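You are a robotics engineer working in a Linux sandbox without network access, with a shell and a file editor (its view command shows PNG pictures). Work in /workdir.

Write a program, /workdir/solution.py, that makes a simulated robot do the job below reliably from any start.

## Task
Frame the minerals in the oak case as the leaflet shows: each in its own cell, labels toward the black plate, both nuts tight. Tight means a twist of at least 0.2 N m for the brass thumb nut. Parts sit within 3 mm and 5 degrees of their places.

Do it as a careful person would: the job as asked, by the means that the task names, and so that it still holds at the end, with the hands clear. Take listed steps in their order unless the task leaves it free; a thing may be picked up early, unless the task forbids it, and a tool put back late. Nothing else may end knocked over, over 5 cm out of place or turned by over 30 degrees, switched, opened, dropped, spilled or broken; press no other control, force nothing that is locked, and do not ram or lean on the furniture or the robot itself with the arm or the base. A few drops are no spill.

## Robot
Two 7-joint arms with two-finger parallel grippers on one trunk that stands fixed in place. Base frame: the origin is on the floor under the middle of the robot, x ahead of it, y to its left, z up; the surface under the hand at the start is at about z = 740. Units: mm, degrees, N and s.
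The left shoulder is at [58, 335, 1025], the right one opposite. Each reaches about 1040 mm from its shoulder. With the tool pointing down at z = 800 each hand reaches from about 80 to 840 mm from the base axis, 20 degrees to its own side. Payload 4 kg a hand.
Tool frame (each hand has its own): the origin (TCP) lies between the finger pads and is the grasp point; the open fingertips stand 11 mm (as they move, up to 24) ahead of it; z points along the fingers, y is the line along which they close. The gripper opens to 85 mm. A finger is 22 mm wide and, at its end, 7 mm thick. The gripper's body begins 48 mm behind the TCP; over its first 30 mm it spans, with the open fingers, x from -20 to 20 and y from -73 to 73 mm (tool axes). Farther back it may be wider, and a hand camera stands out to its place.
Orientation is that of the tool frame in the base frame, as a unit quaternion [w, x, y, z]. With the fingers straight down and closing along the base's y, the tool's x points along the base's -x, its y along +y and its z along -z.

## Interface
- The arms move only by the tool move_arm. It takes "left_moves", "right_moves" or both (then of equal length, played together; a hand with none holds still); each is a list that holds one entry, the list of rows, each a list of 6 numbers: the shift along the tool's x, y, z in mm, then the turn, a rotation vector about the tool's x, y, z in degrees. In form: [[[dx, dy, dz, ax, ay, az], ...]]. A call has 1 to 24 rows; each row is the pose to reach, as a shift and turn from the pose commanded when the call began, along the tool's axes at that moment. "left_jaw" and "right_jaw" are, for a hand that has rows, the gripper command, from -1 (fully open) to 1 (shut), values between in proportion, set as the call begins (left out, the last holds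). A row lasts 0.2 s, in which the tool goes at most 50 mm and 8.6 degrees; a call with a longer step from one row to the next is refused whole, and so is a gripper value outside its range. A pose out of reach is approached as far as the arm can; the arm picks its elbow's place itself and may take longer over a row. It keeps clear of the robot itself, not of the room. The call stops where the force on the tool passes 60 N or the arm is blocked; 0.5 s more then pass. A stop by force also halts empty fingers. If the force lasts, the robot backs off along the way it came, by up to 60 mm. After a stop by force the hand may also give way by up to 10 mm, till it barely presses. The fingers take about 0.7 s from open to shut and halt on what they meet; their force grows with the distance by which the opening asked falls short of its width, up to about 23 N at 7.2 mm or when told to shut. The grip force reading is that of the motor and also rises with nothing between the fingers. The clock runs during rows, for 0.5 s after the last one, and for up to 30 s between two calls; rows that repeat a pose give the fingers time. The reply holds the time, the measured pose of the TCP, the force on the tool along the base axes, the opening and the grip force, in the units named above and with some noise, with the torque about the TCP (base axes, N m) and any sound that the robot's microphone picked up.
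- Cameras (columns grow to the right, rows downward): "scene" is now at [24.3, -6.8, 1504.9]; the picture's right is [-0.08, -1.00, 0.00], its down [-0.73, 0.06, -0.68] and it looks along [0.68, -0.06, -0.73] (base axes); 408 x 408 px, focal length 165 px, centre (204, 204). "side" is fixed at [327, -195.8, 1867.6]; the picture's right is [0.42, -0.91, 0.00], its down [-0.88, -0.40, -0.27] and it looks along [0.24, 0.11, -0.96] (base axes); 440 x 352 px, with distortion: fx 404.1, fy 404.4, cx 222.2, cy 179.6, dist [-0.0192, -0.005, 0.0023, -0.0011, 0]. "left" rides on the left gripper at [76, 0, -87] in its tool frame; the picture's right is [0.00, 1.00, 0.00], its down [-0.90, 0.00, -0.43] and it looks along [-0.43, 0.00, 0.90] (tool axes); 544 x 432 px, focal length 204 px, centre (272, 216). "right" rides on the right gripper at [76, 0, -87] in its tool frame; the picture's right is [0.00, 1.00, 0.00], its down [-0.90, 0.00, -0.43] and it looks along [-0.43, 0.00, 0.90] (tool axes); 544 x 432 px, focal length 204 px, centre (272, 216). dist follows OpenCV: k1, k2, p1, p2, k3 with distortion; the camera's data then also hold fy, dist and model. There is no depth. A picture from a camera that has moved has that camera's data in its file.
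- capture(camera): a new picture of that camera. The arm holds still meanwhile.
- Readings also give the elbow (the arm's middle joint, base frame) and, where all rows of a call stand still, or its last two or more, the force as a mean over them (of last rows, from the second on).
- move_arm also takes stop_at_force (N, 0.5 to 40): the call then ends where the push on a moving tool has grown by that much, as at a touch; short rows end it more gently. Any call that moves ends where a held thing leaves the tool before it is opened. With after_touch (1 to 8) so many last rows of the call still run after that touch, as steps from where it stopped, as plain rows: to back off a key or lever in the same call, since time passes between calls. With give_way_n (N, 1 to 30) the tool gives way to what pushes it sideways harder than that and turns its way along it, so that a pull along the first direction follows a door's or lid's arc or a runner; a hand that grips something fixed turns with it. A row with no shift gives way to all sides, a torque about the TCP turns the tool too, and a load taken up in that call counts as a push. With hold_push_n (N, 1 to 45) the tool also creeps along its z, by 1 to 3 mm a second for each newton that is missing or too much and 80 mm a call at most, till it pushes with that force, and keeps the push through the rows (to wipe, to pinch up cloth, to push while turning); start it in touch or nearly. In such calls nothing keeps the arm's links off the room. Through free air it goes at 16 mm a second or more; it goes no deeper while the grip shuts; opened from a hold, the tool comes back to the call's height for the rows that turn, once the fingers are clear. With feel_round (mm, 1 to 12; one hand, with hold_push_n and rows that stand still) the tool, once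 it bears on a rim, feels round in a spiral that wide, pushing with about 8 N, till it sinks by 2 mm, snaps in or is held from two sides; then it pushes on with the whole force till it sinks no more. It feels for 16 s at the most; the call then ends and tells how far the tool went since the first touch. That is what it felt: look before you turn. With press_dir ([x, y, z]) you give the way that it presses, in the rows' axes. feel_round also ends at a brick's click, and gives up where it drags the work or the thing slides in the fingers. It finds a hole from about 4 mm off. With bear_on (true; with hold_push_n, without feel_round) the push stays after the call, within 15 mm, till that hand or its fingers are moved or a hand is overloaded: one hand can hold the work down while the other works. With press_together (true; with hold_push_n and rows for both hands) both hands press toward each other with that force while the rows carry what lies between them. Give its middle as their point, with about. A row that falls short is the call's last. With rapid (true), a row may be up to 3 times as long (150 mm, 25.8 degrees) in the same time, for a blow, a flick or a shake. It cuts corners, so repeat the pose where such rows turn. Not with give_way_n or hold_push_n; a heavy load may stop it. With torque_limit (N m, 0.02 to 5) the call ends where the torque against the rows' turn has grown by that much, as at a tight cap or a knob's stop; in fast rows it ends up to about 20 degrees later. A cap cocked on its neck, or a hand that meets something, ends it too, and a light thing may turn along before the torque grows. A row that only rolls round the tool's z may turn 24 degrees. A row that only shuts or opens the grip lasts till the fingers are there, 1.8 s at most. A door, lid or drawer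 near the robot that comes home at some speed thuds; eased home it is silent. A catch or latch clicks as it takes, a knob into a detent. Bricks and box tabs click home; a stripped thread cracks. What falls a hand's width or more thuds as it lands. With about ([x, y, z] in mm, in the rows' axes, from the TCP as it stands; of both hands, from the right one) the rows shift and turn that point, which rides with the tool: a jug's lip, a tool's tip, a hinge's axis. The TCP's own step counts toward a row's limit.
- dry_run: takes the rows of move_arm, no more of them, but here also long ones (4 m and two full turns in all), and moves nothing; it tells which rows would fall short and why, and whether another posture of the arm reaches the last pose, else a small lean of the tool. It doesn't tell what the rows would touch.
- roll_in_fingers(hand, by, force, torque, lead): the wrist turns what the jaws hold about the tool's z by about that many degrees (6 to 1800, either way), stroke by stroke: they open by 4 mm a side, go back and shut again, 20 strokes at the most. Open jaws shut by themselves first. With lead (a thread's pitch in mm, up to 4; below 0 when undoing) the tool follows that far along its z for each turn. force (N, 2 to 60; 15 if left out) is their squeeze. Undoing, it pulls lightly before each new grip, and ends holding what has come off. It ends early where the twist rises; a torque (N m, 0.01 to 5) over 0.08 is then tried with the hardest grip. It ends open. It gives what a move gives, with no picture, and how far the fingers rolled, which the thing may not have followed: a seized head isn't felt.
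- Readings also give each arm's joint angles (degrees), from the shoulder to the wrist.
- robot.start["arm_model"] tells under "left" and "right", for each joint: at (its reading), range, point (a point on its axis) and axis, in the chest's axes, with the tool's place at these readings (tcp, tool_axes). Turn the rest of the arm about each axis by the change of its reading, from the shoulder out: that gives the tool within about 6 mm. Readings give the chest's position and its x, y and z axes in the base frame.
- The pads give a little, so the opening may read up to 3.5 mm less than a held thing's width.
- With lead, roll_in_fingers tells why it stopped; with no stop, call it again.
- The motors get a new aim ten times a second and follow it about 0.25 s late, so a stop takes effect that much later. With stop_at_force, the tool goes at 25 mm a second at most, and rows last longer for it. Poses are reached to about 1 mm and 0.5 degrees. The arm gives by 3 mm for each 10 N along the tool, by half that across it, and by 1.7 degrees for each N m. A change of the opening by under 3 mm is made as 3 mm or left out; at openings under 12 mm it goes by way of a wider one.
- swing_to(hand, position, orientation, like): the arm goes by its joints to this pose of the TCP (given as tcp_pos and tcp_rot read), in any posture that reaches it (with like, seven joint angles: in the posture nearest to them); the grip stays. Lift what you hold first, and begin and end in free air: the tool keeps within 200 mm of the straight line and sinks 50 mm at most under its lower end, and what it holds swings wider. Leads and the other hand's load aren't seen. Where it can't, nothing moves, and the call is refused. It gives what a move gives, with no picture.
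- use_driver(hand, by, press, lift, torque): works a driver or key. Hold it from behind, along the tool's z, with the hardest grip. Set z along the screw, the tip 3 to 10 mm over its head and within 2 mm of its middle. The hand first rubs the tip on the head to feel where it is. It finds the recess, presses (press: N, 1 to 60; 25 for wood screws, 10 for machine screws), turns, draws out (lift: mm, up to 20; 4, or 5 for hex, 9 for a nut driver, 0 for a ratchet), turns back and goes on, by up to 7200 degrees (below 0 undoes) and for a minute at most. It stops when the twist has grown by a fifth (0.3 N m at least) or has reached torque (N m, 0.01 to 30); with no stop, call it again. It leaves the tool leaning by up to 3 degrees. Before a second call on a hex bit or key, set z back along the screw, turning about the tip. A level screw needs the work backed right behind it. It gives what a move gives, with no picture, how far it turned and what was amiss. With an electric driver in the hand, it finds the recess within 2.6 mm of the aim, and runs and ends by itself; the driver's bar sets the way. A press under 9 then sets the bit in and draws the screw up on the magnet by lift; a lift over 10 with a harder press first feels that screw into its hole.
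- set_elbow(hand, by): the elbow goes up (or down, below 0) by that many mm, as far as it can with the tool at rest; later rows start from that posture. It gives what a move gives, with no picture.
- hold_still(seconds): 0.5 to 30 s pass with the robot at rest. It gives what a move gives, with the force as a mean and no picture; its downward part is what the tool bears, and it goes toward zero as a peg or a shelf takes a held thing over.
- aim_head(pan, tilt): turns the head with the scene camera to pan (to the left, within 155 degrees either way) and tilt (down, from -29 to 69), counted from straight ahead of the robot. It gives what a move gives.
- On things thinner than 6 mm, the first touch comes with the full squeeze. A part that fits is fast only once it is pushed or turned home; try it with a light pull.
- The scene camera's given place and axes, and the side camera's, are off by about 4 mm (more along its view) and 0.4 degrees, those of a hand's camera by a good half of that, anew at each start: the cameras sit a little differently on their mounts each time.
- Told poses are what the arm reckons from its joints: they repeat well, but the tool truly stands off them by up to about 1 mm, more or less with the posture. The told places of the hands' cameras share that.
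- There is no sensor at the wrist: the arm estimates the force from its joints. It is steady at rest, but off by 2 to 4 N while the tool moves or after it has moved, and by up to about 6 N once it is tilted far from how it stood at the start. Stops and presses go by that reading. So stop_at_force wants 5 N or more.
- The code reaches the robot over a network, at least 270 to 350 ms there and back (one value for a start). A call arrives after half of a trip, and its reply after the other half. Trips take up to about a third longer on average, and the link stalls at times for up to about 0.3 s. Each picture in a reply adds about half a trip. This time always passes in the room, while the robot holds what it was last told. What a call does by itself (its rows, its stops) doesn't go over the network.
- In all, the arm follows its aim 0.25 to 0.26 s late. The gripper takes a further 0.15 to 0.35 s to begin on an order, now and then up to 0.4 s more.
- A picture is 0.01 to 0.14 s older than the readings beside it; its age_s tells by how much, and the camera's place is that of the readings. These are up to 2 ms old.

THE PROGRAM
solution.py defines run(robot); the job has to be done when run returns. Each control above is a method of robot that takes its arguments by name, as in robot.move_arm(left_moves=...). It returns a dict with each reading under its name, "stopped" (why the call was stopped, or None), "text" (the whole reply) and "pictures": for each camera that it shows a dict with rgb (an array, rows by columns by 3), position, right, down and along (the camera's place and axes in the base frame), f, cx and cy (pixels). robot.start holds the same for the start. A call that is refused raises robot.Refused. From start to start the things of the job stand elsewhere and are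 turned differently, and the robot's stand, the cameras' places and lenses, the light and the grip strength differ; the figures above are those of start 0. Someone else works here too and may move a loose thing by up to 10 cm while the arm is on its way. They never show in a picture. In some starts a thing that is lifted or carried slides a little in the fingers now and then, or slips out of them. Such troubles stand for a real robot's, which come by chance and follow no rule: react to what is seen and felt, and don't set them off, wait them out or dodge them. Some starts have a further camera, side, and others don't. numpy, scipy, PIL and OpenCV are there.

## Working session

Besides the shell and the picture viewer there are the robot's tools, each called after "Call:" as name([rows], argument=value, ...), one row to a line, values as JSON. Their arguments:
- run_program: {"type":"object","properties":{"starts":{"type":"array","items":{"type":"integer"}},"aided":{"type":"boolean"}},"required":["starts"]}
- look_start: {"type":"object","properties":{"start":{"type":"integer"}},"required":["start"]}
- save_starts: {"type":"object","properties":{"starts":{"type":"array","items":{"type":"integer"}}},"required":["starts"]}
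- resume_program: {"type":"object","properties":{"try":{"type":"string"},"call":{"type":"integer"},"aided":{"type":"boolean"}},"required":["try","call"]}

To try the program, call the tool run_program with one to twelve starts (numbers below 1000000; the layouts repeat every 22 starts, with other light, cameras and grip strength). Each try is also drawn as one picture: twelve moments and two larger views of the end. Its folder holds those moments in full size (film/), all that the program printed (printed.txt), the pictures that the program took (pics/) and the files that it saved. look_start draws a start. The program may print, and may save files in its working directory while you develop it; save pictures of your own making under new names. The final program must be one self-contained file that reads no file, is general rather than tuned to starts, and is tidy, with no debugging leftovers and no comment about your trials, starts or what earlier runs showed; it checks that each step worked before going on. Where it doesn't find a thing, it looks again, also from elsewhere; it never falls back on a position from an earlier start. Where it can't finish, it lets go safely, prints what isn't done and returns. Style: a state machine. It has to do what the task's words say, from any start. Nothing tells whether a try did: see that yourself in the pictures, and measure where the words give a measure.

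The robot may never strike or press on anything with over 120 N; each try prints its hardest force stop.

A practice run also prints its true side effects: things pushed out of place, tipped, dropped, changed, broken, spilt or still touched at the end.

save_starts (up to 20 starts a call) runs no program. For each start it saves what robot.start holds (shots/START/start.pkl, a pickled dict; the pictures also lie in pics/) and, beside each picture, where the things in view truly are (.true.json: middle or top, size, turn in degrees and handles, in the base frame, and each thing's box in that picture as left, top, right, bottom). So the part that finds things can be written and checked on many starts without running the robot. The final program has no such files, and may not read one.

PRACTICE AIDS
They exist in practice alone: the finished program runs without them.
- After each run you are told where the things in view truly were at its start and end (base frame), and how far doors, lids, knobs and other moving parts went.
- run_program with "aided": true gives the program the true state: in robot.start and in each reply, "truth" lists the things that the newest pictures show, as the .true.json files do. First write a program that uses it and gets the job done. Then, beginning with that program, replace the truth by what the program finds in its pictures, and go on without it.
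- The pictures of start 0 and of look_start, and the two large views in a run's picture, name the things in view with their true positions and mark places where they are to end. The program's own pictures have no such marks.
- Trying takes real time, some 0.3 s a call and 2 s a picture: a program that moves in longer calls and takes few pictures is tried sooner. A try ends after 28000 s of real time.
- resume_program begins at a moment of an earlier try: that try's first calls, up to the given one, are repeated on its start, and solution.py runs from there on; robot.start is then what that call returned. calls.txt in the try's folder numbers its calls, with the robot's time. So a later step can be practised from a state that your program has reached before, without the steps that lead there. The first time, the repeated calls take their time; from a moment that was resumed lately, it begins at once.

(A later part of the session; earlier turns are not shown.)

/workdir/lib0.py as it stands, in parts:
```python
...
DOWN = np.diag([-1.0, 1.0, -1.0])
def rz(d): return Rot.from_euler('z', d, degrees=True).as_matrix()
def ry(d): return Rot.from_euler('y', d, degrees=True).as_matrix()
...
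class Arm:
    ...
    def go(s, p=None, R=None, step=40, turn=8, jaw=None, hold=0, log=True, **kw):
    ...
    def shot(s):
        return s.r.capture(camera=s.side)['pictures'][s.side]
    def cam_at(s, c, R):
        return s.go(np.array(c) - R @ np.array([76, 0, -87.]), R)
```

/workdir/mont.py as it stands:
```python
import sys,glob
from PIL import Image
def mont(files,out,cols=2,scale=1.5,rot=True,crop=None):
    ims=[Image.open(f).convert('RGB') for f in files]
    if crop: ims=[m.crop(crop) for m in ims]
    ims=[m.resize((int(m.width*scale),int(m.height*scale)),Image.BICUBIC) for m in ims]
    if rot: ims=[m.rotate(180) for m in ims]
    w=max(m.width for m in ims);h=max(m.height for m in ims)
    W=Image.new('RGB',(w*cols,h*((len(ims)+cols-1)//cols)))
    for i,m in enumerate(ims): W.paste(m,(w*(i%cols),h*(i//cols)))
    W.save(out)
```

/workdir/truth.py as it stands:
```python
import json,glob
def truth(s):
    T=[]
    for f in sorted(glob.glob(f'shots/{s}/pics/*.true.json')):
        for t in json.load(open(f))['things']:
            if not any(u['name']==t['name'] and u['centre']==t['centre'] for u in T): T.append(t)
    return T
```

View /workdir/v/a.png

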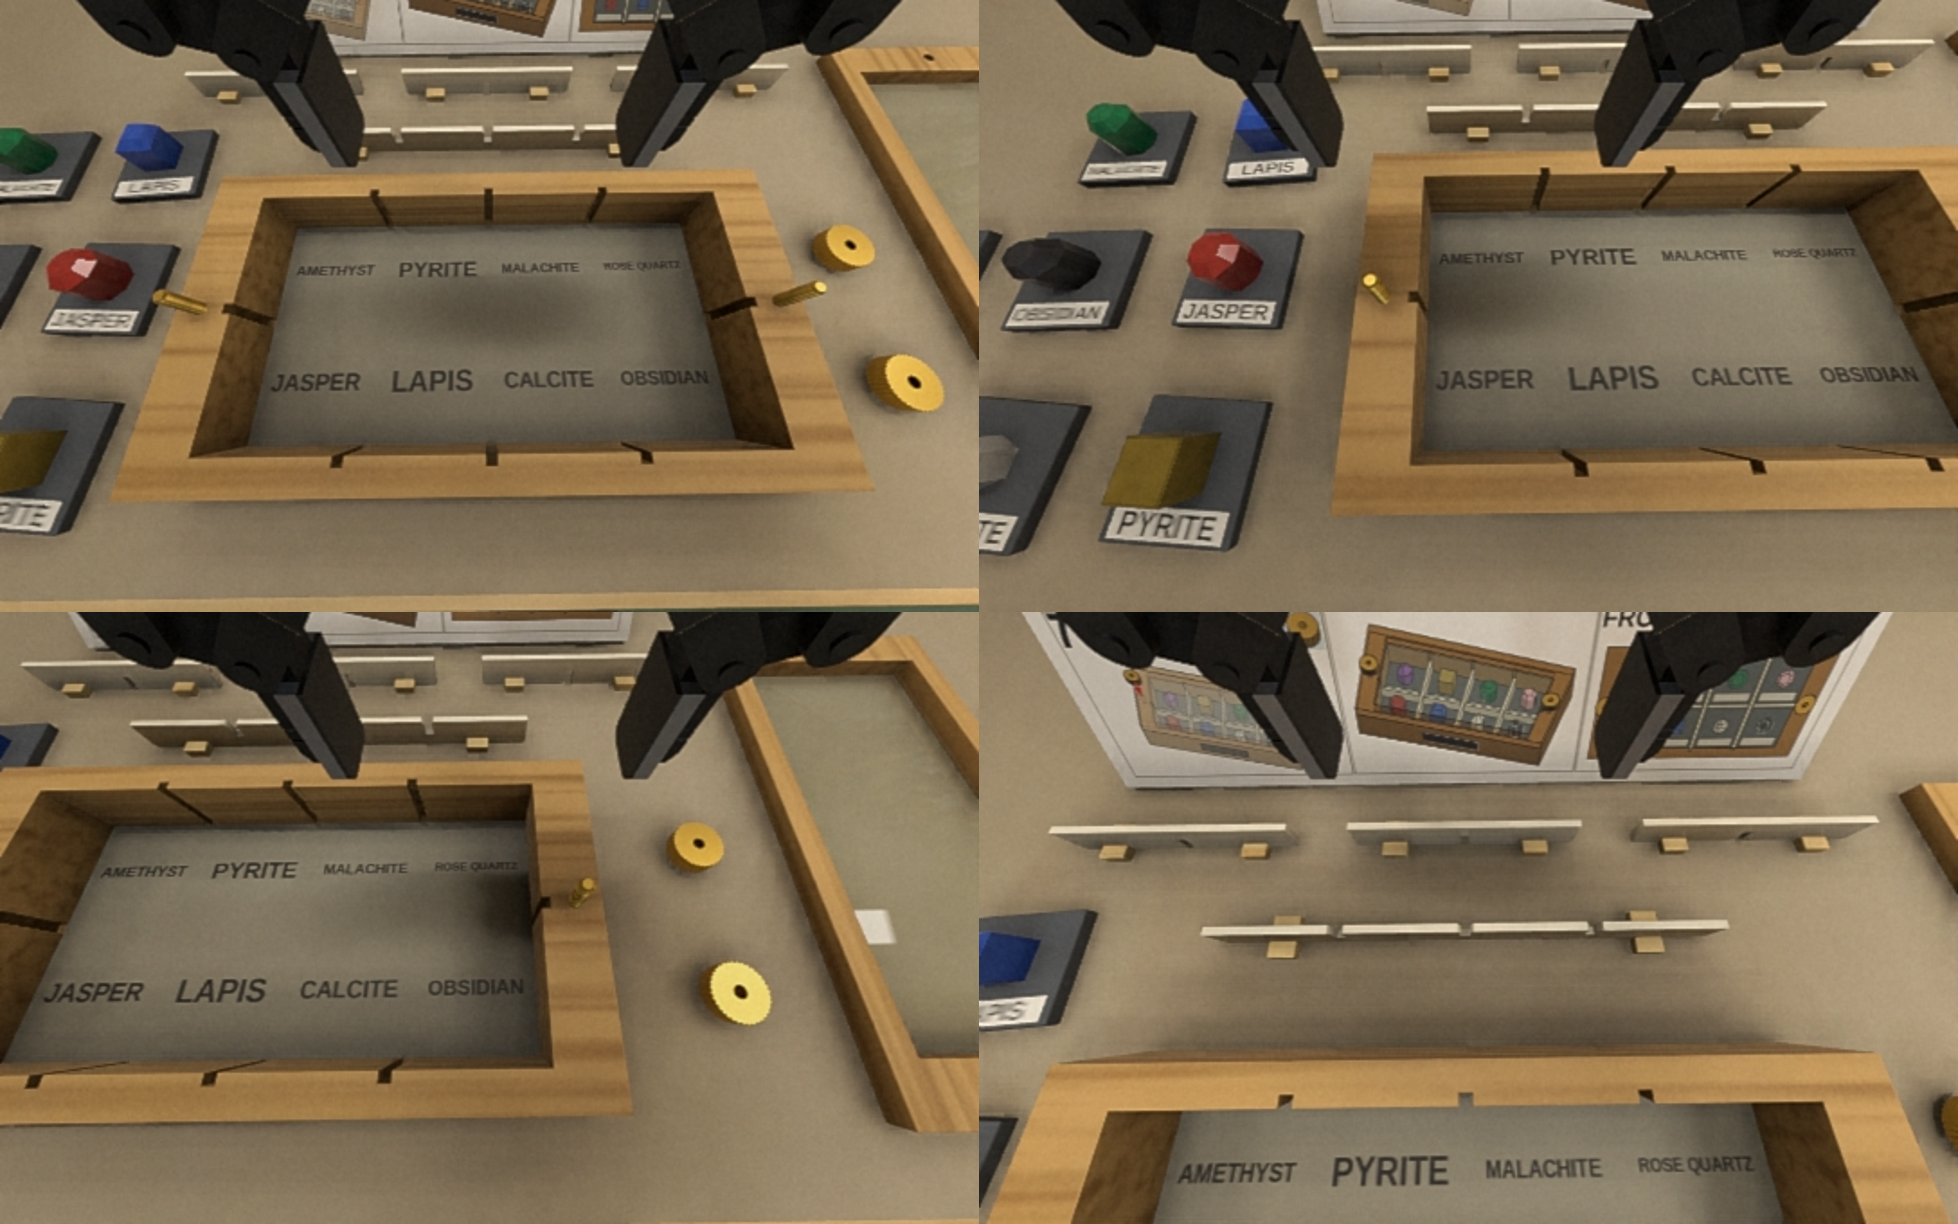

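View /workdir/v/b.png

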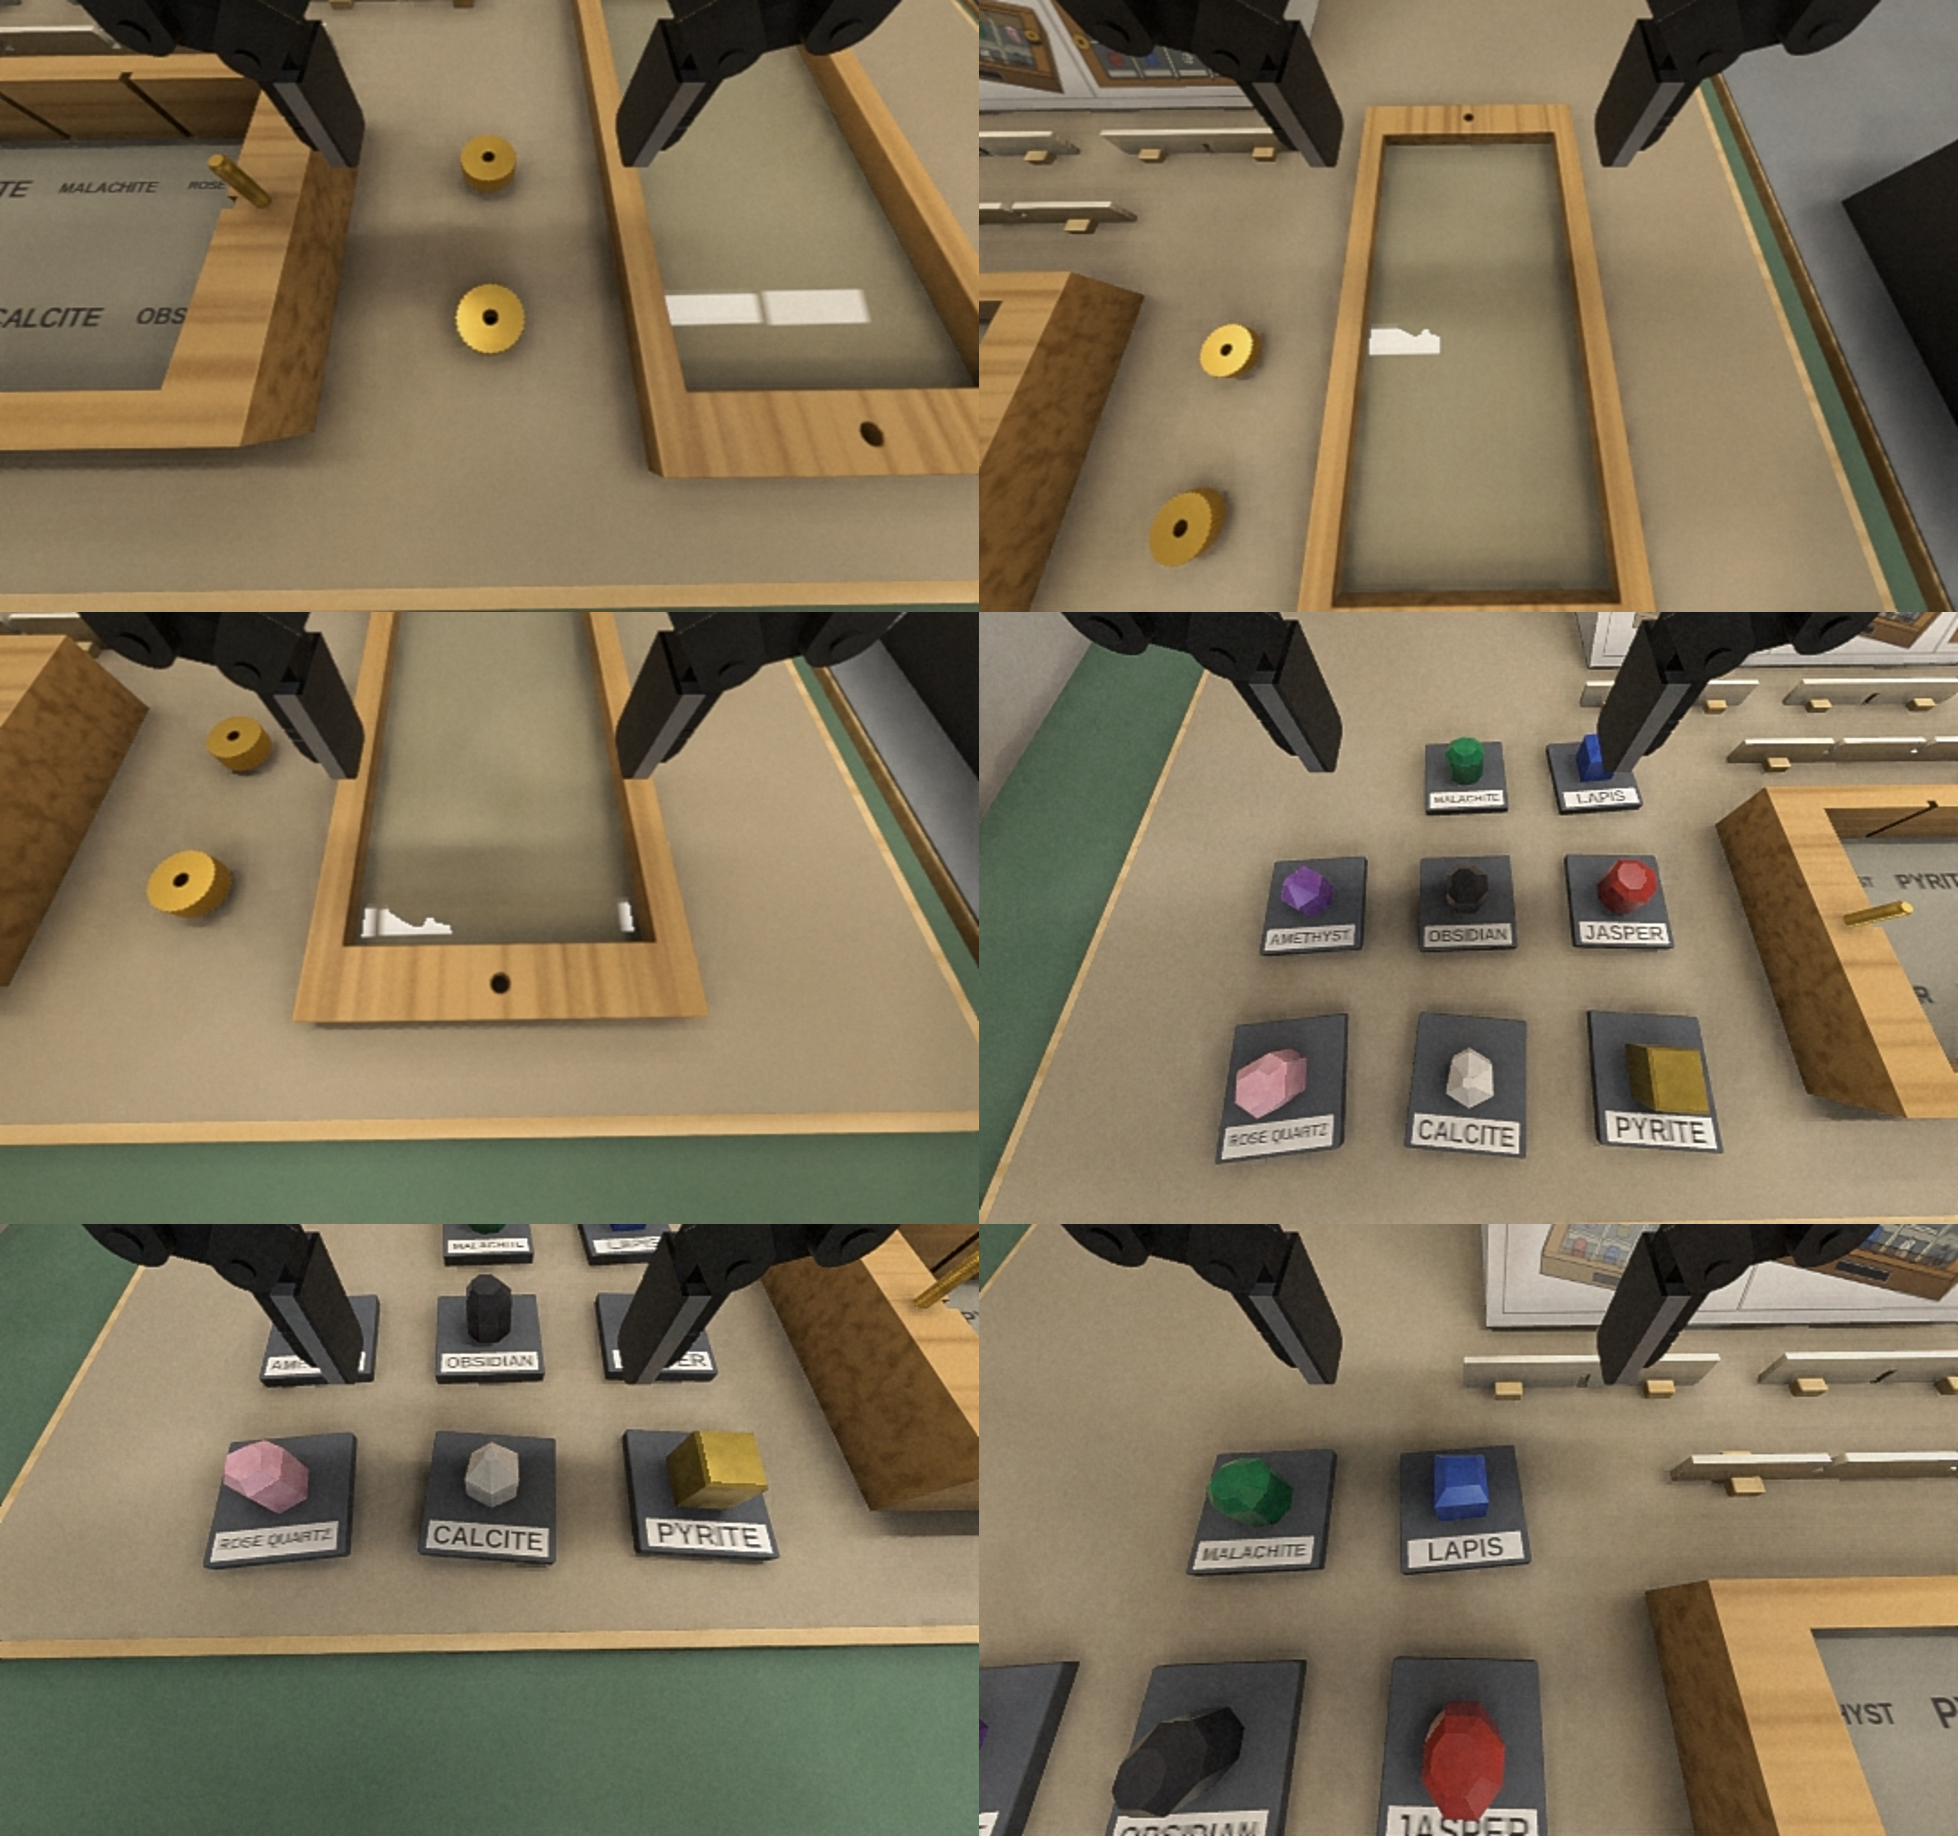

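```bash
cd /workdir; cat > reach.py <<'E'
from truth import *
import numpy as np
for s in range(22):
    T=truth(s); out=[]
    for t in T:
        if 'divider' in t['name']:
            a=np.radians(t['yaw']+90); n=np.array([np.cos(a),np.sin(a),0]); l=np.array([-n[1],n[0],0])
            res=[]
            for sy in (335,-335):
                S=np.array([59,sy,1025.]); best=None
                for off in (0,):
                  P=np.array(t['centre'])+[0,0,23]+l*off
                  for side in (0,30):
                    b=99
                    for th in np.arange(0,45,1.):
                        ok=False
                        for ph in np.arange(-side,side+1,5):
                            z=np.cos(np.radians(ph))*(np.sin(np.radians(th))*n-np.cos(np.radians(th))*np.array([0,0,1]))+np.sin(np.radians(ph))*l
                            if np.linalg.norm(P-309.5*z-S)<730: ok=True
                        if ok: b=th;break
                    res.append(int(b))
            out.append(f"{t['name'][:1]} L{res[0]:2d}/{res[1]:2d} R{res[2]:2d}/{res[3]:2d}")
    c=[t for t in T if 'oak spec' in t['name']][0]
    d=[np.hypot(c['centre'][0]-59,c['centre'][1]-sy) for sy in (335,-335)]
    print('%2d'%s,' | '.join(out), np.round(d), c['yaw']+90)
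E
python3 reach.py; cat runs/004_start0/pics/017_right.json
```

```text
 0 l L 9/ 0 R 0/ 0 | s L 2/ 0 R13/ 0 | s L20/ 2 R 0/ 0 | s L99/24 R 0/ 0 [668. 554.] 1.0
 1 l L 0/ 0 R 0/ 0 | s L 0/ 0 R21/ 1 | s L 8/ 0 R 1/ 0 | s L31/10 R 0/ 0 [610. 573.] -2.0
 2 l L 2/ 0 R25/15 | s L 2/ 0 R99/99 | s L12/ 2 R37/27 | s L32/14 R23/20 [624. 733.] 9.0
 3 l L 1/ 0 R 0/ 0 | s L 0/ 0 R19/ 4 | s L12/ 0 R 4/ 0 | s L43/14 R 0/ 0 [633. 575.] 4.0
 4 l L11/ 0 R 0/ 0 | s L 3/ 0 R 8/ 0 | s L21/ 3 R 0/ 0 | s L99/25 R 0/ 0 [675. 527.] -1.0
 5 l L 2/ 0 R 0/ 0 | s L 0/ 0 R13/ 0 | s L12/ 0 R 0/ 0 | s L38/14 R 0/ 0 [630. 543.] -4.0
 6 l L13/ 0 R 0/ 0 | s L 7/ 0 R16/ 1 | s L23/ 8 R 1/ 0 | s L99/27 R 0/ 0 [679. 564.] -2.0
 7 l L 2/ 0 R 0/ 0 | s L 0/ 0 R16/ 2 | s L12/ 0 R 2/ 0 | s L99/14 R 0/ 0 [636. 567.] 4.0
 8 l L10/ 3 R 0/ 0 | s L14/13 R40/11 | s L20/15 R 9/ 0 | s L36/23 R 0/ 0 [656. 623.] -13.0
 9 l L11/ 0 R 1/ 0 | s L 8/ 3 R31/12 | s L21/ 9 R11/ 1 | s L99/25 R 2/ 0 [667. 618.] -2.0
10 l L 0/ 0 R 6/ 0 | s L 0/ 0 R36/18 | s L 6/ 0 R16/ 7 | s L29/ 7 R 6/ 3 [600. 641.] 7.0
11 l L 3/ 0 R 0/ 0 | s L 0/ 0 R16/ 3 | s L13/ 0 R 3/ 0 | s L99/15 R 0/ 0 [643. 570.] 7.0
12 l L 9/ 0 R 0/ 0 | s L 5/ 0 R19/ 1 | s L19/ 6 R 1/ 0 | s L99/22 R 0/ 0 [658. 568.] -4.0
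13 l L26/ 8 R 0/ 0 | s L17/ 9 R14/ 0 | s L38/20 R 1/ 0 | s L99/99 R 0/ 0 [736. 559.] -5.0
14 l L 9/ 0 R 0/ 0 | s L 3/ 0 R21/ 6 | s L19/ 4 R 5/ 0 | s L99/22 R 0/ 0 [662. 586.] 1.0
15 l L 3/ 0 R 0/ 0 | s L 1/ 0 R21/ 3 | s L14/ 1 R 2/ 0 | s L38/15 R 0/ 0 [633. 577.] -3.0
16 l L 7/ 0 R 0/ 0 | s L 9/ 7 R27/ 3 | s L17/10 R 2/ 0 | s L36/20 R 0/ 0 [646. 589.] -11.0
17 l L16/ 0 R 0/ 0 | s L 9/ 0 R17/ 3 | s L27/11 R 3/ 0 | s L99/32 R 0/ 0 [696. 571.] -1.0
18 l L 7/ 0 R 0/ 0 | s L 5/ 0 R 8/ 0 | s L17/ 5 R 0/ 0 | s L44/21 R 0/ 0 [652. 519.] -10.0
19 l L18/ 0 R 0/ 0 | s L 9/ 0 R12/ 0 | s L29/10 R 0/ 0 | s L99/35 R 0/ 0 [704. 555.] 0.0
20 l L 0/ 0 R 2/ 0 | s L 0/ 0 R32/14 | s L 4/ 0 R12/ 2 | s L27/ 4 R 2/ 0 [592. 623.] 6.0
21 l L17/ 2 R 0/ 0 | s L12/ 6 R19/ 3 | s L28/14 R 3/ 0 | s L99/33 R 0/ 0 [699. 575.] -5.0
{"position": [525.1, -104.2, 967.4], "right": [-0.0003, 1.0, 0.0023], "down": [0.9025, -0.0007, 0.4307], "along": [0.4307, 0.0022, -0.9025], "f": 204.3, "cx": 272.0, "cy": 216.0, "age_s": 0.115}
```

```bash
cd /workdir; cat > e2.py <<'E'
def run(robot):
    L, Rr = Arm(robot,'left'), Arm(robot,'right')
    def cam(A,c,R):
        A.cam_at(c,R); A.shot()
    L.go([400,400,1050])
    Rr.go([563,-104,950])
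    for yaw in (0,30,60,90,120):
        R=rz(yaw)@DOWN
        cam(Rr,np.array([563,-104,990])-rz(yaw)@[30,0,0],R)
    print(Rr.rep['text'])
    R=rz(90)@DOWN
    for c in [(688,-200,900),(688,-240,880),(743,-310,880),(563,-239,935),(563,-170,935),(629,-448,900)]:
        Rr.go(Rr.p*[1,1,0]+[0,0,870]); cam(Rr,c,R)
    Rr.go([563,-304,950])
    # low side views
    cam(Rr,(700,-420,890),rz(90)@ry(-30)@DOWN)
    Rr.go([563,-304,950])
    cam(Rr,(430,-320,860),ry(-40)@DOWN)
    cam(Rr,(400,-448,860),ry(-40)@DOWN)
    Rr.go([400,-304,950])
    cam(Rr,(330,-104,900),ry(-30)@DOWN)
    Rr.go([400,-304,950],DOWN)
    for jaw in (-1,-.5,0,.25,.5,.75,1):
        Rr.go(jaw=jaw,hold=6); Rr.shot()
    Rr.go(jaw=-1,hold=3)
    Rr.go([400,-400,1000],DOWN)
    cam(L,(380,208,880),ry(-30)@DOWN)
    L.go(L.p+[0,0,80])
    cam(L,(590,165,880),ry(-20)@DOWN)
    L.go(L.p+[0,0,80],DOWN)
    for c in [(495,120,900),(495,208,900),(495,296,900),(582,296,900),(582,208,900),(582,121,920),(670,121,900),(670,210,900)]:
        cam(L,c,DOWN)
    L.go([500,120,950])
    Rr.go([500,-100,900],DOWN)
    cam(L,(500,130,1000),rz(-90)@ry(-25)@DOWN)
    Rr.go(jaw=1,hold=6); L.shot()
    Rr.go(R=rz(90)@DOWN); L.shot()
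    Rr.go(jaw=.4,hold=6); L.shot()
    Rr.go(jaw=-1,hold=6); L.shot()
E
cat lib0.py e2.py > solution.py
```

```text
(no output)
```

Call:
run_program(starts=[0])

```text
start 0: the program ran to its end; ended at 140 s after 92 calls; force stops 0; side effects: none; picture: runs/005_start0/film.png
truly, at the start (base frame, mm): oak specimen case middle [563.0, -104.0, 784.0], turned -89.0 degrees; long divider middle [688.0, -102.0, 760.0], turned -89.0 degrees; short divider middle [741.0, 58.0, 760.0], turned -89.0 degrees; short divider middle [743.0, -102.0, 760.0], turned -89.0 degrees; short divider middle [746.0, -262.0, 760.0], turned -89.0 degrees; amethyst specimen middle [580.0, 297.0, 767.0], turned -86.0 degrees; pyrite specimen middle [495.0, 120.0, 766.0], turned -93.0 degrees; malachite specimen middle [670.0, 210.0, 766.0], turned -87.0 degrees; rose quartz specimen middle [492.0, 296.0, 767.0], turned -84.0 degrees; jasper specimen middle [583.0, 121.0, 766.0], turned -91.0 degrees; lapis specimen middle [671.0, 122.0, 766.0], turned -85.0 degrees; calcite specimen middle [494.0, 208.0, 767.0], turned -94.0 degrees; obsidian specimen middle [582.0, 209.0, 767.0], turned -88.0 degrees; glazed oak front middle [629.0, -448.0, 756.0], turned 1.0 degrees; brass thumb nut middle [532.0, -320.0, 756.0], turned -89.0 degrees; brass thumb nut middle [607.0, -319.0, 756.0], turned -89.0 degrees
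truly, at the end (base frame, mm): oak specimen case middle [563.0, -104.0, 784.0], turned -89.0 degrees; long divider middle [688.0, -102.0, 760.0], turned -89.0 degrees; short divider middle [741.0, 58.0, 760.0], turned -89.0 degrees; short divider middle [743.0, -102.0, 760.0], turned -89.0 degrees; short divider middle [746.0, -262.0, 760.0], turned -89.0 degrees; amethyst specimen middle [580.0, 297.0, 767.0], turned -86.0 degrees; pyrite specimen middle [495.0, 120.0, 766.0], turned -93.0 degrees; malachite specimen middle [670.0, 210.0, 766.0], turned -87.0 degrees; rose quartz specimen middle [492.0, 296.0, 767.0], turned -84.0 degrees; jasper specimen middle [583.0, 121.0, 766.0], turned -91.0 degrees; lapis specimen middle [671.0, 122.0, 766.0], turned -85.0 degrees; calcite specimen middle [494.0, 208.0, 767.0], turned -94.0 degrees; obsidian specimen middle [582.0, 209.0, 767.0], turned -88.0 degrees; glazed oak front middle [629.0, -448.0, 756.0], turned 1.0 degrees; brass thumb nut middle [532.0, -320.0, 756.0], turned -89.0 degrees; brass thumb nut middle [607.0, -319.0, 756.0], turned -89.0 degrees
5.1 0.1 None []
left t 90.5 cmd [489.3 208.  922.7] at [488.8 208.  922.9] dR [0.  0.1 0. ] F [0.  1.1 1.1] T [-0.29  0.22 -0.16] w 85.1 0.0 None []
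left t 93.3 cmd [691.2 165.  824.2] at [691.2 165.  825.1] dR [ 0.2 -0.  -0. ] F [-0.6  0.6  1.2] T [-0.24  0.18 -0.13] w 85.1 0.2 None []
left t 96.2 cmd [691.2 165.  904.2] at [691.5 165.2 903.9] dR [ 0.1 -0.1  0. ] F [-0.3  0.3  0. ] T [-0.1  -0.03 -0.19] w 85.1 0.1 None []
left t 97.8 cmd [571. 120. 813.] at [571.2 120.4 812.6] dR [-0.1 -0.3 -0. ] F [-0.4  1.4  2. ] T [-0.21 -0.03 -0.18] w 85.1 0.1 None []
left t 99.8 cmd [571. 208. 813.] at [571.1 207.5 813.5] dR [ 0.3 -0.2  0. ] F [-0.8 -1.9  1.6] T [ 0.17 -0.24 -0.04] w 85.1 0.2 None []
left t 102.5 cmd [571. 296. 813.] at [571.2 295.3 812.9] dR [ 0.1 -0.2  0. ] F [-0.1 -1.4  2.3] T [ 0.13  0.02 -0.05] w 85.1 0.0 None []
left t 105.3 cmd [658. 296. 813.] at [658.5 296.2 813. ] dR [ 0.1 -0.2  0. ] F [-1.2 -0.4  1.5] T [-0.1  -0.08  0.02] w 85.1 0.1 None []
left t 107.3 cmd [658. 208. 813.] at [658.  208.1 813.3] dR [-0.1 -0.2 -0.1] F [-0.9  0.8  1.3] T [-0.28 -0.04  0.05] w 85.1 0.0 None []
left t 109.5 cmd [658. 121. 833.] at [657.5 121.4 832.9] dR [ 0.  -0.1  0. ] F [-0.2  1.2  0.1] T [-0.38  0.11 -0.07] w 85.1 0.0 None []
left t 111.5 cmd [746. 121. 813.] at [745.6 121.5 812.5] dR [0.1 0.  0. ] F [-1.1 -0.6  0.8] T [ 0.05 -0.14  0.01] w 85.1 0.0 None []
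left t 114.2 cmd [746. 210. 813.] at [745.5 209.5 812.3] dR [ 0.1 -0.1  0. ] F [-0.1  0.4  0.4] T [-0.06 -0.02 -0.06] w 85.1 0.1 None []
left t 118.0 cmd [500. 120. 950.] at [500.5 120.4 949.6] dR [ 0.1 -0.1  0. ] F [-0.7 -1.   1.3] T [ 0.18 -0.1   0.  ] w 85.1 0.0 None []
right t 121.4 cmd [ 500. -100.  900.] at [530.3 -49.2 899.7] dR [-0.1 -0.  56.2] F [-3.5 -1.3  0.4] T [ 0.13 -0.58  0.01] w 85.1 0.0 None []
left t 125.1 cmd [500.   24.4 953.3] at [503.1  36.7 954.4] dR [-2.1  0.5 -8.5] F [-0.4  5.1  3.1] T [-0.58 -0.03  0.02] w 85.1 0.1 None []
right t 128.7 cmd [ 500. -100.  900.] at [530.4 -52.6 898.6] dR [-1.1  0.5 56.4] F [-2.5 -6.5 -1.2] T [ 0.82 -0.28  0.02] w 0.0 18.7 None []
right t 132.6 cmd [ 500. -100.  900.] at [530.  -50.1 900.6] dR [-0.2 -0.  56.2] F [-2.  -1.1 -0.2] T [ 0.18 -0.24 -0.15] w 0.0 18.4 None []
right t 135.9 cmd [ 500. -100.  900.] at [530.  -49.9 899.9] dR [-0.2 -0.  56.2] F [-2.7 -1.1  0. ] T [ 0.16 -0.36 -0.17] w 26.0 0.1 None []
right t 139.5 cmd [ 500. -100.  900.] at [530.  -49.9 899.9] dR [-0.2 -0.  56.2] F [-2.6 -1.1  0. ] T [ 0.19 -0.37 -0.15] w 85.1 0.1 None []
```

```bash
cd /workdir; cut -c1-170 runs/005_start0/printed.txt | head -70; python3 -c "
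from mont import *
f=sorted(glob.glob('runs/005_start0/pics/*right.png'));print(list(enumerate([x[-13:-10] for x in f])))
mont(f[6:10]+f[12:16],'v/a.png',2,1.8,crop=(0,0,544,280))
f=sorted(glob.glob('runs/005_start0/pics/*left.png'));print(list(enumerate([x[-12:-9] for x in f])))
mont(f[1:3]+f[11:13],'v/b.png',2,1.8,crop=(0,0,544,340))
"
```

```text
left t 1.9 cmd [ 400.  400. 1050.] at [ 399.4  399.7 1050.1] dR [ 0.2 -0.2  0.1] F [-0.3 -1.1  1.8] T [ 0.16 -0.02 -0.02] w 85.1 0.1 None []
right t 3.8 cmd [ 563. -104.  950.] at [ 563.1 -103.6  949.5] dR [0.1 0.2 0. ] F [-1.   0.6  0.3] T [-0.06 -0.19  0.04] w 85.1 0.0 None []
right t 5.1 cmd [ 609. -104.  903.] at [ 608.6 -103.7  903. ] dR [-0.  -0.   0.1] F [-1.5  0.6  1.3] T [-0.06 -0.15  0.01] w 85.1 0.1 None []
right t 7.3 cmd [602.8 -81.  903. ] at [602.5 -81.  902.8] dR [-0.1 -0.1  0.1] F [-1.1 -0.1  1. ] T [ 0.05 -0.2  -0.01] w 85.1 0.1 None []
right t 9.9 cmd [586.  -64.2 903. ] at [585.9 -64.  902.5] dR [-0.1 -0.1 -0.1] F [-1.7 -0.1  0.6] T [ 0.01 -0.36 -0.12] w 85.1 0.1 None []
right t 12.0 cmd [563. -58. 903.] at [582.4 -62.9 902.5] dR [-0.2  0.  26.1] F [-1.6  1.   0.6] T [-0.12 -0.19  0.14] w 85.1 0.1 None []
right t 13.6 cmd [540.  -64.2 903. ] at [582.5 -63.1 902.7] dR [-0.  -0.  56.1] F [-1.6  1.1  0.6] T [-0.13 -0.19  0.13] w 85.1 0.1 None []
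time: 13.6
left_tcp_pos: [399.6, 400.1, 1050.0]
left_tcp_rot: [0.0, 0.0, 1.0, 0.0]
left_ft_force: [-0.6, -0.6, 2.3]
left_ft_torque: [-0.1, -0.02, 0.05]
left_gripper_width: 85.1
left_finger_force: 0.1
left_joint angles: [-70.9, 22.4, -80.9, 98.0, 22.5, 79.1, 166.3]
left_elbow: [100.0, 480.0, 1416.0]
right_tcp_pos: [582.5, -63.1, 902.7]
right_tcp_rot: [0.0, -0.529, 0.849, 0.0]
right_ft_force: [-1.6, 1.1, 0.6]
right_ft_torque: [-0.13, -0.19, 0.13]
right_gripper_width: 85.1
right_finger_force: 0.1
right_joint angles: [2.1, 83.1, -112.7, 65.5, 93.0, 113.4, 175.5]
right_elbow: [477.0, -329.1, 1081.0]
right hand out of reach, approached as far as the arm can: row 1 (row 1: joint 7 at its end (1 is at the shoulder); short by 6.0 mm and 8.0 degrees)
right joints allow a turn about the tool's z of: [350.0, 0.0]
chest position: [-0.1, -0.0, 1024.6]
chest axes: [[1.0, 0.0, 0.0], [0.0, 1.0, 0.0], [0.0, 0.0, 1.0]]
head pan, tilt: [-4.8, 47.1]
right t 15.2 cmd [540.  -64.2 870. ] at [582.4 -62.5 869.9] dR [-0.  -0.  56.1] F [-1.6 -0.2  0.5] T [ 0.06 -0.1   0.03] w 85.1 0.1 None []
right t 17.8 cmd [ 688. -124.  813.] at [ 615.4 -219.2  813. ] dR [-0.2 -0.2 56.4] F [-4.  -0.9  1.5] T [ 0.03 -0.52 -0.11] w 85.1 0.0 None []
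right t 20.3 cmd [ 688. -124.  870.] at [ 614.7 -219.6  869.3] dR [-0.2 -0.2 56.4] F [-1.8 -0.9  1.6] T [ 0.12 -0.18  0.  ] w 85.1 0.1 None []
right t 22.6 cmd [ 688. -164.  793.] at [ 581.8 -241.8  792.9] dR [-0.2 -0.2 56.3] F [-2.7 -0.9  1.6] T [ 0.27 -0.35 -0.06] w 85.1 0.1 None []
right t 24.3 cmd [ 688. -164.  870.] at [ 581.5 -241.4  870.5] dR [-0.1 -0.1 56.3] F [-3.  -1.3  1. ] T [ 0.18 -0.3  -0.06] w 85.1 0.1 None []
right t 25.8 cmd [ 743. -234.  793.] at [ 553.8 -325.6  792.8] dR [-0.2 -0.2 56.2] F [-2.8 -0.3  1.2] T [ 0.15 -0.4   0.05] w 85.1 0.1 None []
right t 28.3 cmd [ 743. -234.  870.] at [ 553.9 -326.8  869.4] dR [-0.1 -0.1 56.3] F [-2.9 -0.6  0.9] T [ 0.01 -0.34 -0.07] w 85.1 0.1 None []
right t 30.9 cmd [ 563. -163.  848.] at [ 512.5 -137.7  847.5] dR [-0.1 -0.1 56.3] F [-2.4 -1.6  1.6] T [ 0.1  -0.33 -0.06] w 85.1 0.0 None []
right t 32.7 cmd [ 563. -163.  870.] at [ 513.  -137.9  869.9] dR [-0.1 -0.1 56.3] F [-1.8 -0.4  1.2] T [ 0.02 -0.28 -0.13] w 85.1 0.0 None []
right t 34.8 cmd [563. -94. 848.] at [571.  -98.8 848.7] dR [-0.1 -0.1 56.3] F [-3.2 -1.3  0.9] T [ 0.23 -0.5   0.02] w 85.1 0.1 None []
right t 36.3 cmd [563. -94. 870.] at [569.9 -99.  870.1] dR [-0.1 -0.1 56.2] F [-2.4 -1.1  0.7] T [ 0.21 -0.39 -0.11] w 85.1 0.0 None []
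right t 39.6 cmd [ 629. -372.  813.] at [ 376.6 -308.4  812.6] dR [-0.1 -0.1 56.3] F [-3.   0.6  2. ] T [-0.03 -0.4  -0.02] w 85.1 0.1 None []
right t 42.0 cmd [ 563. -304.  950.] at [ 396.2 -214.7  950.1] dR [-0.1  0.1 56.3] F [-1.6  0.1  0.4] T [ 0.04 -0.27 -0.05] w 85.1 0.1 None []
right t 44.0 cmd [ 700.  -310.7  852.7] at [ 466.8 -333.5  852.9] dR [28.3  0.1 48.8] F [-1.1  1.   0.6] T [-0.18 -0.11 -0.06] w 85.1 0.0 None []
right t 46.4 cmd [ 563. -304.  950.] at [ 396.2 -214.7  949.9] dR [28.5  0.2 48.8] F [-0.5  1.2  0. ] T [-0.18 -0.03 -0.17] w 85.1 0.0 None []
right t 49.8 cmd [ 544.1 -320.   842.2] at [ 372.2 -208.4  842.3] dR [36.3 -0.1 43.1] F [-3.4  0.9  0.2] T [-0.05 -0.17  0.24] w 85.1 0.1 None []
right t 52.0 cmd [ 514.1 -448.   842.2] at [ 249.  -255.4  842. ] dR [35.9 -0.4 43.1] F [-1.8 -0.5 -0.2] T [0.18 0.04 0.1 ] w 85.1 0.0 None []
right t 54.5 cmd [ 400. -304.  950.] at [305.3 -79.9 949.8] dR [36.3  0.2 43.1] F [-2.8  0.6 -1.2] T [-0.13 -0.18  0.09] w 85.1 0.0 None []
right t 56.7 cmd [ 439.3 -104.   862.7] at [494.3  -1.  862.1] dR [28.5  0.  48.6] F [-1.4  0.6 -0.1] T [ 0.03 -0.1  -0.06] w 85.1 0.1 None []
right t 59.3 cmd [ 400. -304.  950.] at [305.9 -79.9 949.6] dR [-0.  -0.4 56.1] F [-2.4  0.4  0.9] T [-0.01 -0.39 -0.1 ] w 85.1 0.0 None []
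right t 61.5 cmd [ 400. -304.  950.] at [306.1 -79.6 949.4] dR [ 0.4 -0.1 56.1] F [-1.8  1.2  0.8] T [-0.1 -0.3 -0.1] w 85.1 0.2 None []
right t 64.8 cmd [ 400. -304.  950.] at [306.  -79.7 949.4] dR [-0.2  0.1 56.1] F [-1.9  0.2  0.9] T [ 0.01 -0.35 -0.05] w 64.0 0.2 None []
right t 67.9 cmd [ 400. -304.  950.] at [306.  -79.7 949.4] dR [-0.2  0.1 56.1] F [-2.   0.1  0.9] T [ 0.01 -0.35 -0.05] w 42.0 0.0 None []
right t 71.1 cmd [ 400. -304.  950.] at [306.  -79.7 949.4] dR [-0.2  0.1 56.1] F [-2.   0.2  0.9] T [ 0.02 -0.35 -0.03] w 31.9 0.0 None []
right t 74.2 cmd [ 400. -304.  950.] at [306.  -79.5 949.4] dR [ 0.4 -0.1 56.1] F [-0.6 -1.2  1.3] T [ 0.23 -0.19 -0.1 ] w 21.1 0.1 None []
right t 77.4 cmd [ 400. -304.  950.] at [306.  -79.6 949.4] dR [ 0.4 -0.1 56.1] F [-0.7 -1.1  1.3] T [ 0.22 -0.2  -0.11] w 9.9 0.0 None []
right t 80.5 cmd [ 400. -304.  950.] at [306.  -79.5 949.4] dR [ 0.4 -0.1 56.1] F [-0.7 -1.2  1.4] T [ 0.23 -0.18 -0.11] w 0.0 18.3 None []
right t 83.5 cmd [ 400. -304.  950.] at [306.  -79.6 949.4] dR [ 0.4 -0.1 56.1] F [-0.7 -1.2  1.3] T [ 0.24 -0.18 -0.1 ] w 85.1 0.0 None []
right t 85.0 cmd [ 400. -400. 1000.] at [ 225.4 -133.1  999.7] dR [-0.  -0.2 56.1] F [-3.3 -0.2  0.2] T [ 0.12 -0.39 -0.12] w 85.1 0.1 None []
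left t 88.4 cmd [489.3 208.  842.7] at [488.7 208.  842.2] dR [0.  0.1 0.1] F [-0.4 -1.3  2.9] T [-0.02  0.43  0.04] w 85.1 0.1 None []
left t 90.5 cmd [489.3 208.  922.7] at [488.8 208.  922.9] dR [0.  0.1 0. ] F [0.  1.1 1.1] T [-0.29  0.22 -0.16] w 85.1 0.0 None []
left t 93.3 cmd [691.2 165.  824.2] at [691.2 165.  825.1] dR [ 0.2 -0.  -0. ] F [-0.6  0.6  1.2] T [-0.24  0.18 -0.13] w 85.1 0.2 None []
left t 96.2 cmd [691.2 165.  904.2] at [691.5 165.2 903.9] dR [ 0.1 -0.1  0. ] F [-0.3  0.3  0. ] T [-0.1  -0.03 -0.19] w 85.1 0.1 None []
left t 97.8 cmd [571. 120. 813.] at [571.2 120.4 812.6] dR [-0.1 -0.3 -0. ] F [-0.4  1.4  2. ] T [-0.21 -0.03 -0.18] w 85.1 0.1 None []
left t 99.8 cmd [571. 208. 813.] at [571.1 207.5 813.5] dR [ 0.3 -0.2  0. ] F [-0.8 -1.9  1.6] T [ 0.17 -0.24 -0.04] w 85.1 0.2 None []
left t 102.5 cmd [571. 296. 813.] at [571.2 295.3 812.9] dR [ 0.1 -0.2  0. ] F [-0.1 -1.4  2.3] T [ 0.13  0.02 -0.05] w 85.1 0.0 None []
left t 105.3 cmd [658. 296. 813.] at [658.5 296.2 813. ] dR [ 0.1 -0.2  0. ] F [-1.2 -0.4  1.5] T [-0.1  -0.08  0.02] w 85.1 0.1 None []
left t 107.3 cmd [658. 208. 813.] at [658.  208.1 813.3] dR [-0.1 -0.2 -0.1] F [-0.9  0.8  1.3] T [-0.28 -0.04  0.05] w 85.1 0.0 None []
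left t 109.5 cmd [658. 121. 833.] at [657.5 121.4 832.9] dR [ 0.  -0.1  0. ] F [-0.2  1.2  0.1] T [-0.38  0.11 -0.07] w 85.1 0.0 None []
left t 111.5 cmd [746. 121. 813.] at [745.6 121.5 812.5] dR [0.1 0.  0. ] F [-1.1 -0.6  0.8] T [ 0.05 -0.14  0.01] w 85.1 0.0 None []
left t 114.2 cmd [746. 210. 813.] at [745.5 209.5 812.3] dR [ 0.1 -0.1  0. ] F [-0.1  0.4  0.4] T [-0.06 -0.02 -0.06] w 85.1 0.1 None []
[(0, '000'), (1, '005'), (2, '007'), (3, '009'), (4, '012'), (5, '014'), (6, '018'), (7, '021'), (8, '025'), (9, '029'), (10, '033'), (11, '036'), (12, '040'), (13, '044'), (14, '047'), (15, '050'), (16, '054'), (17, '057'), (18, '059'), (19, '062'), (20, '064'), (21, '067'), (22, '069')]
[(0, '000'), (1, '074'), (2, '078'), (3, '082'), (4, '084'), (5, '087'), (6, '089'), (7, '091'), (8, '094'), (9, '096'), (10, '098'), (11, '104'), (12, '106'), (13, '109'), (14, '111'), (15, '113')]
```

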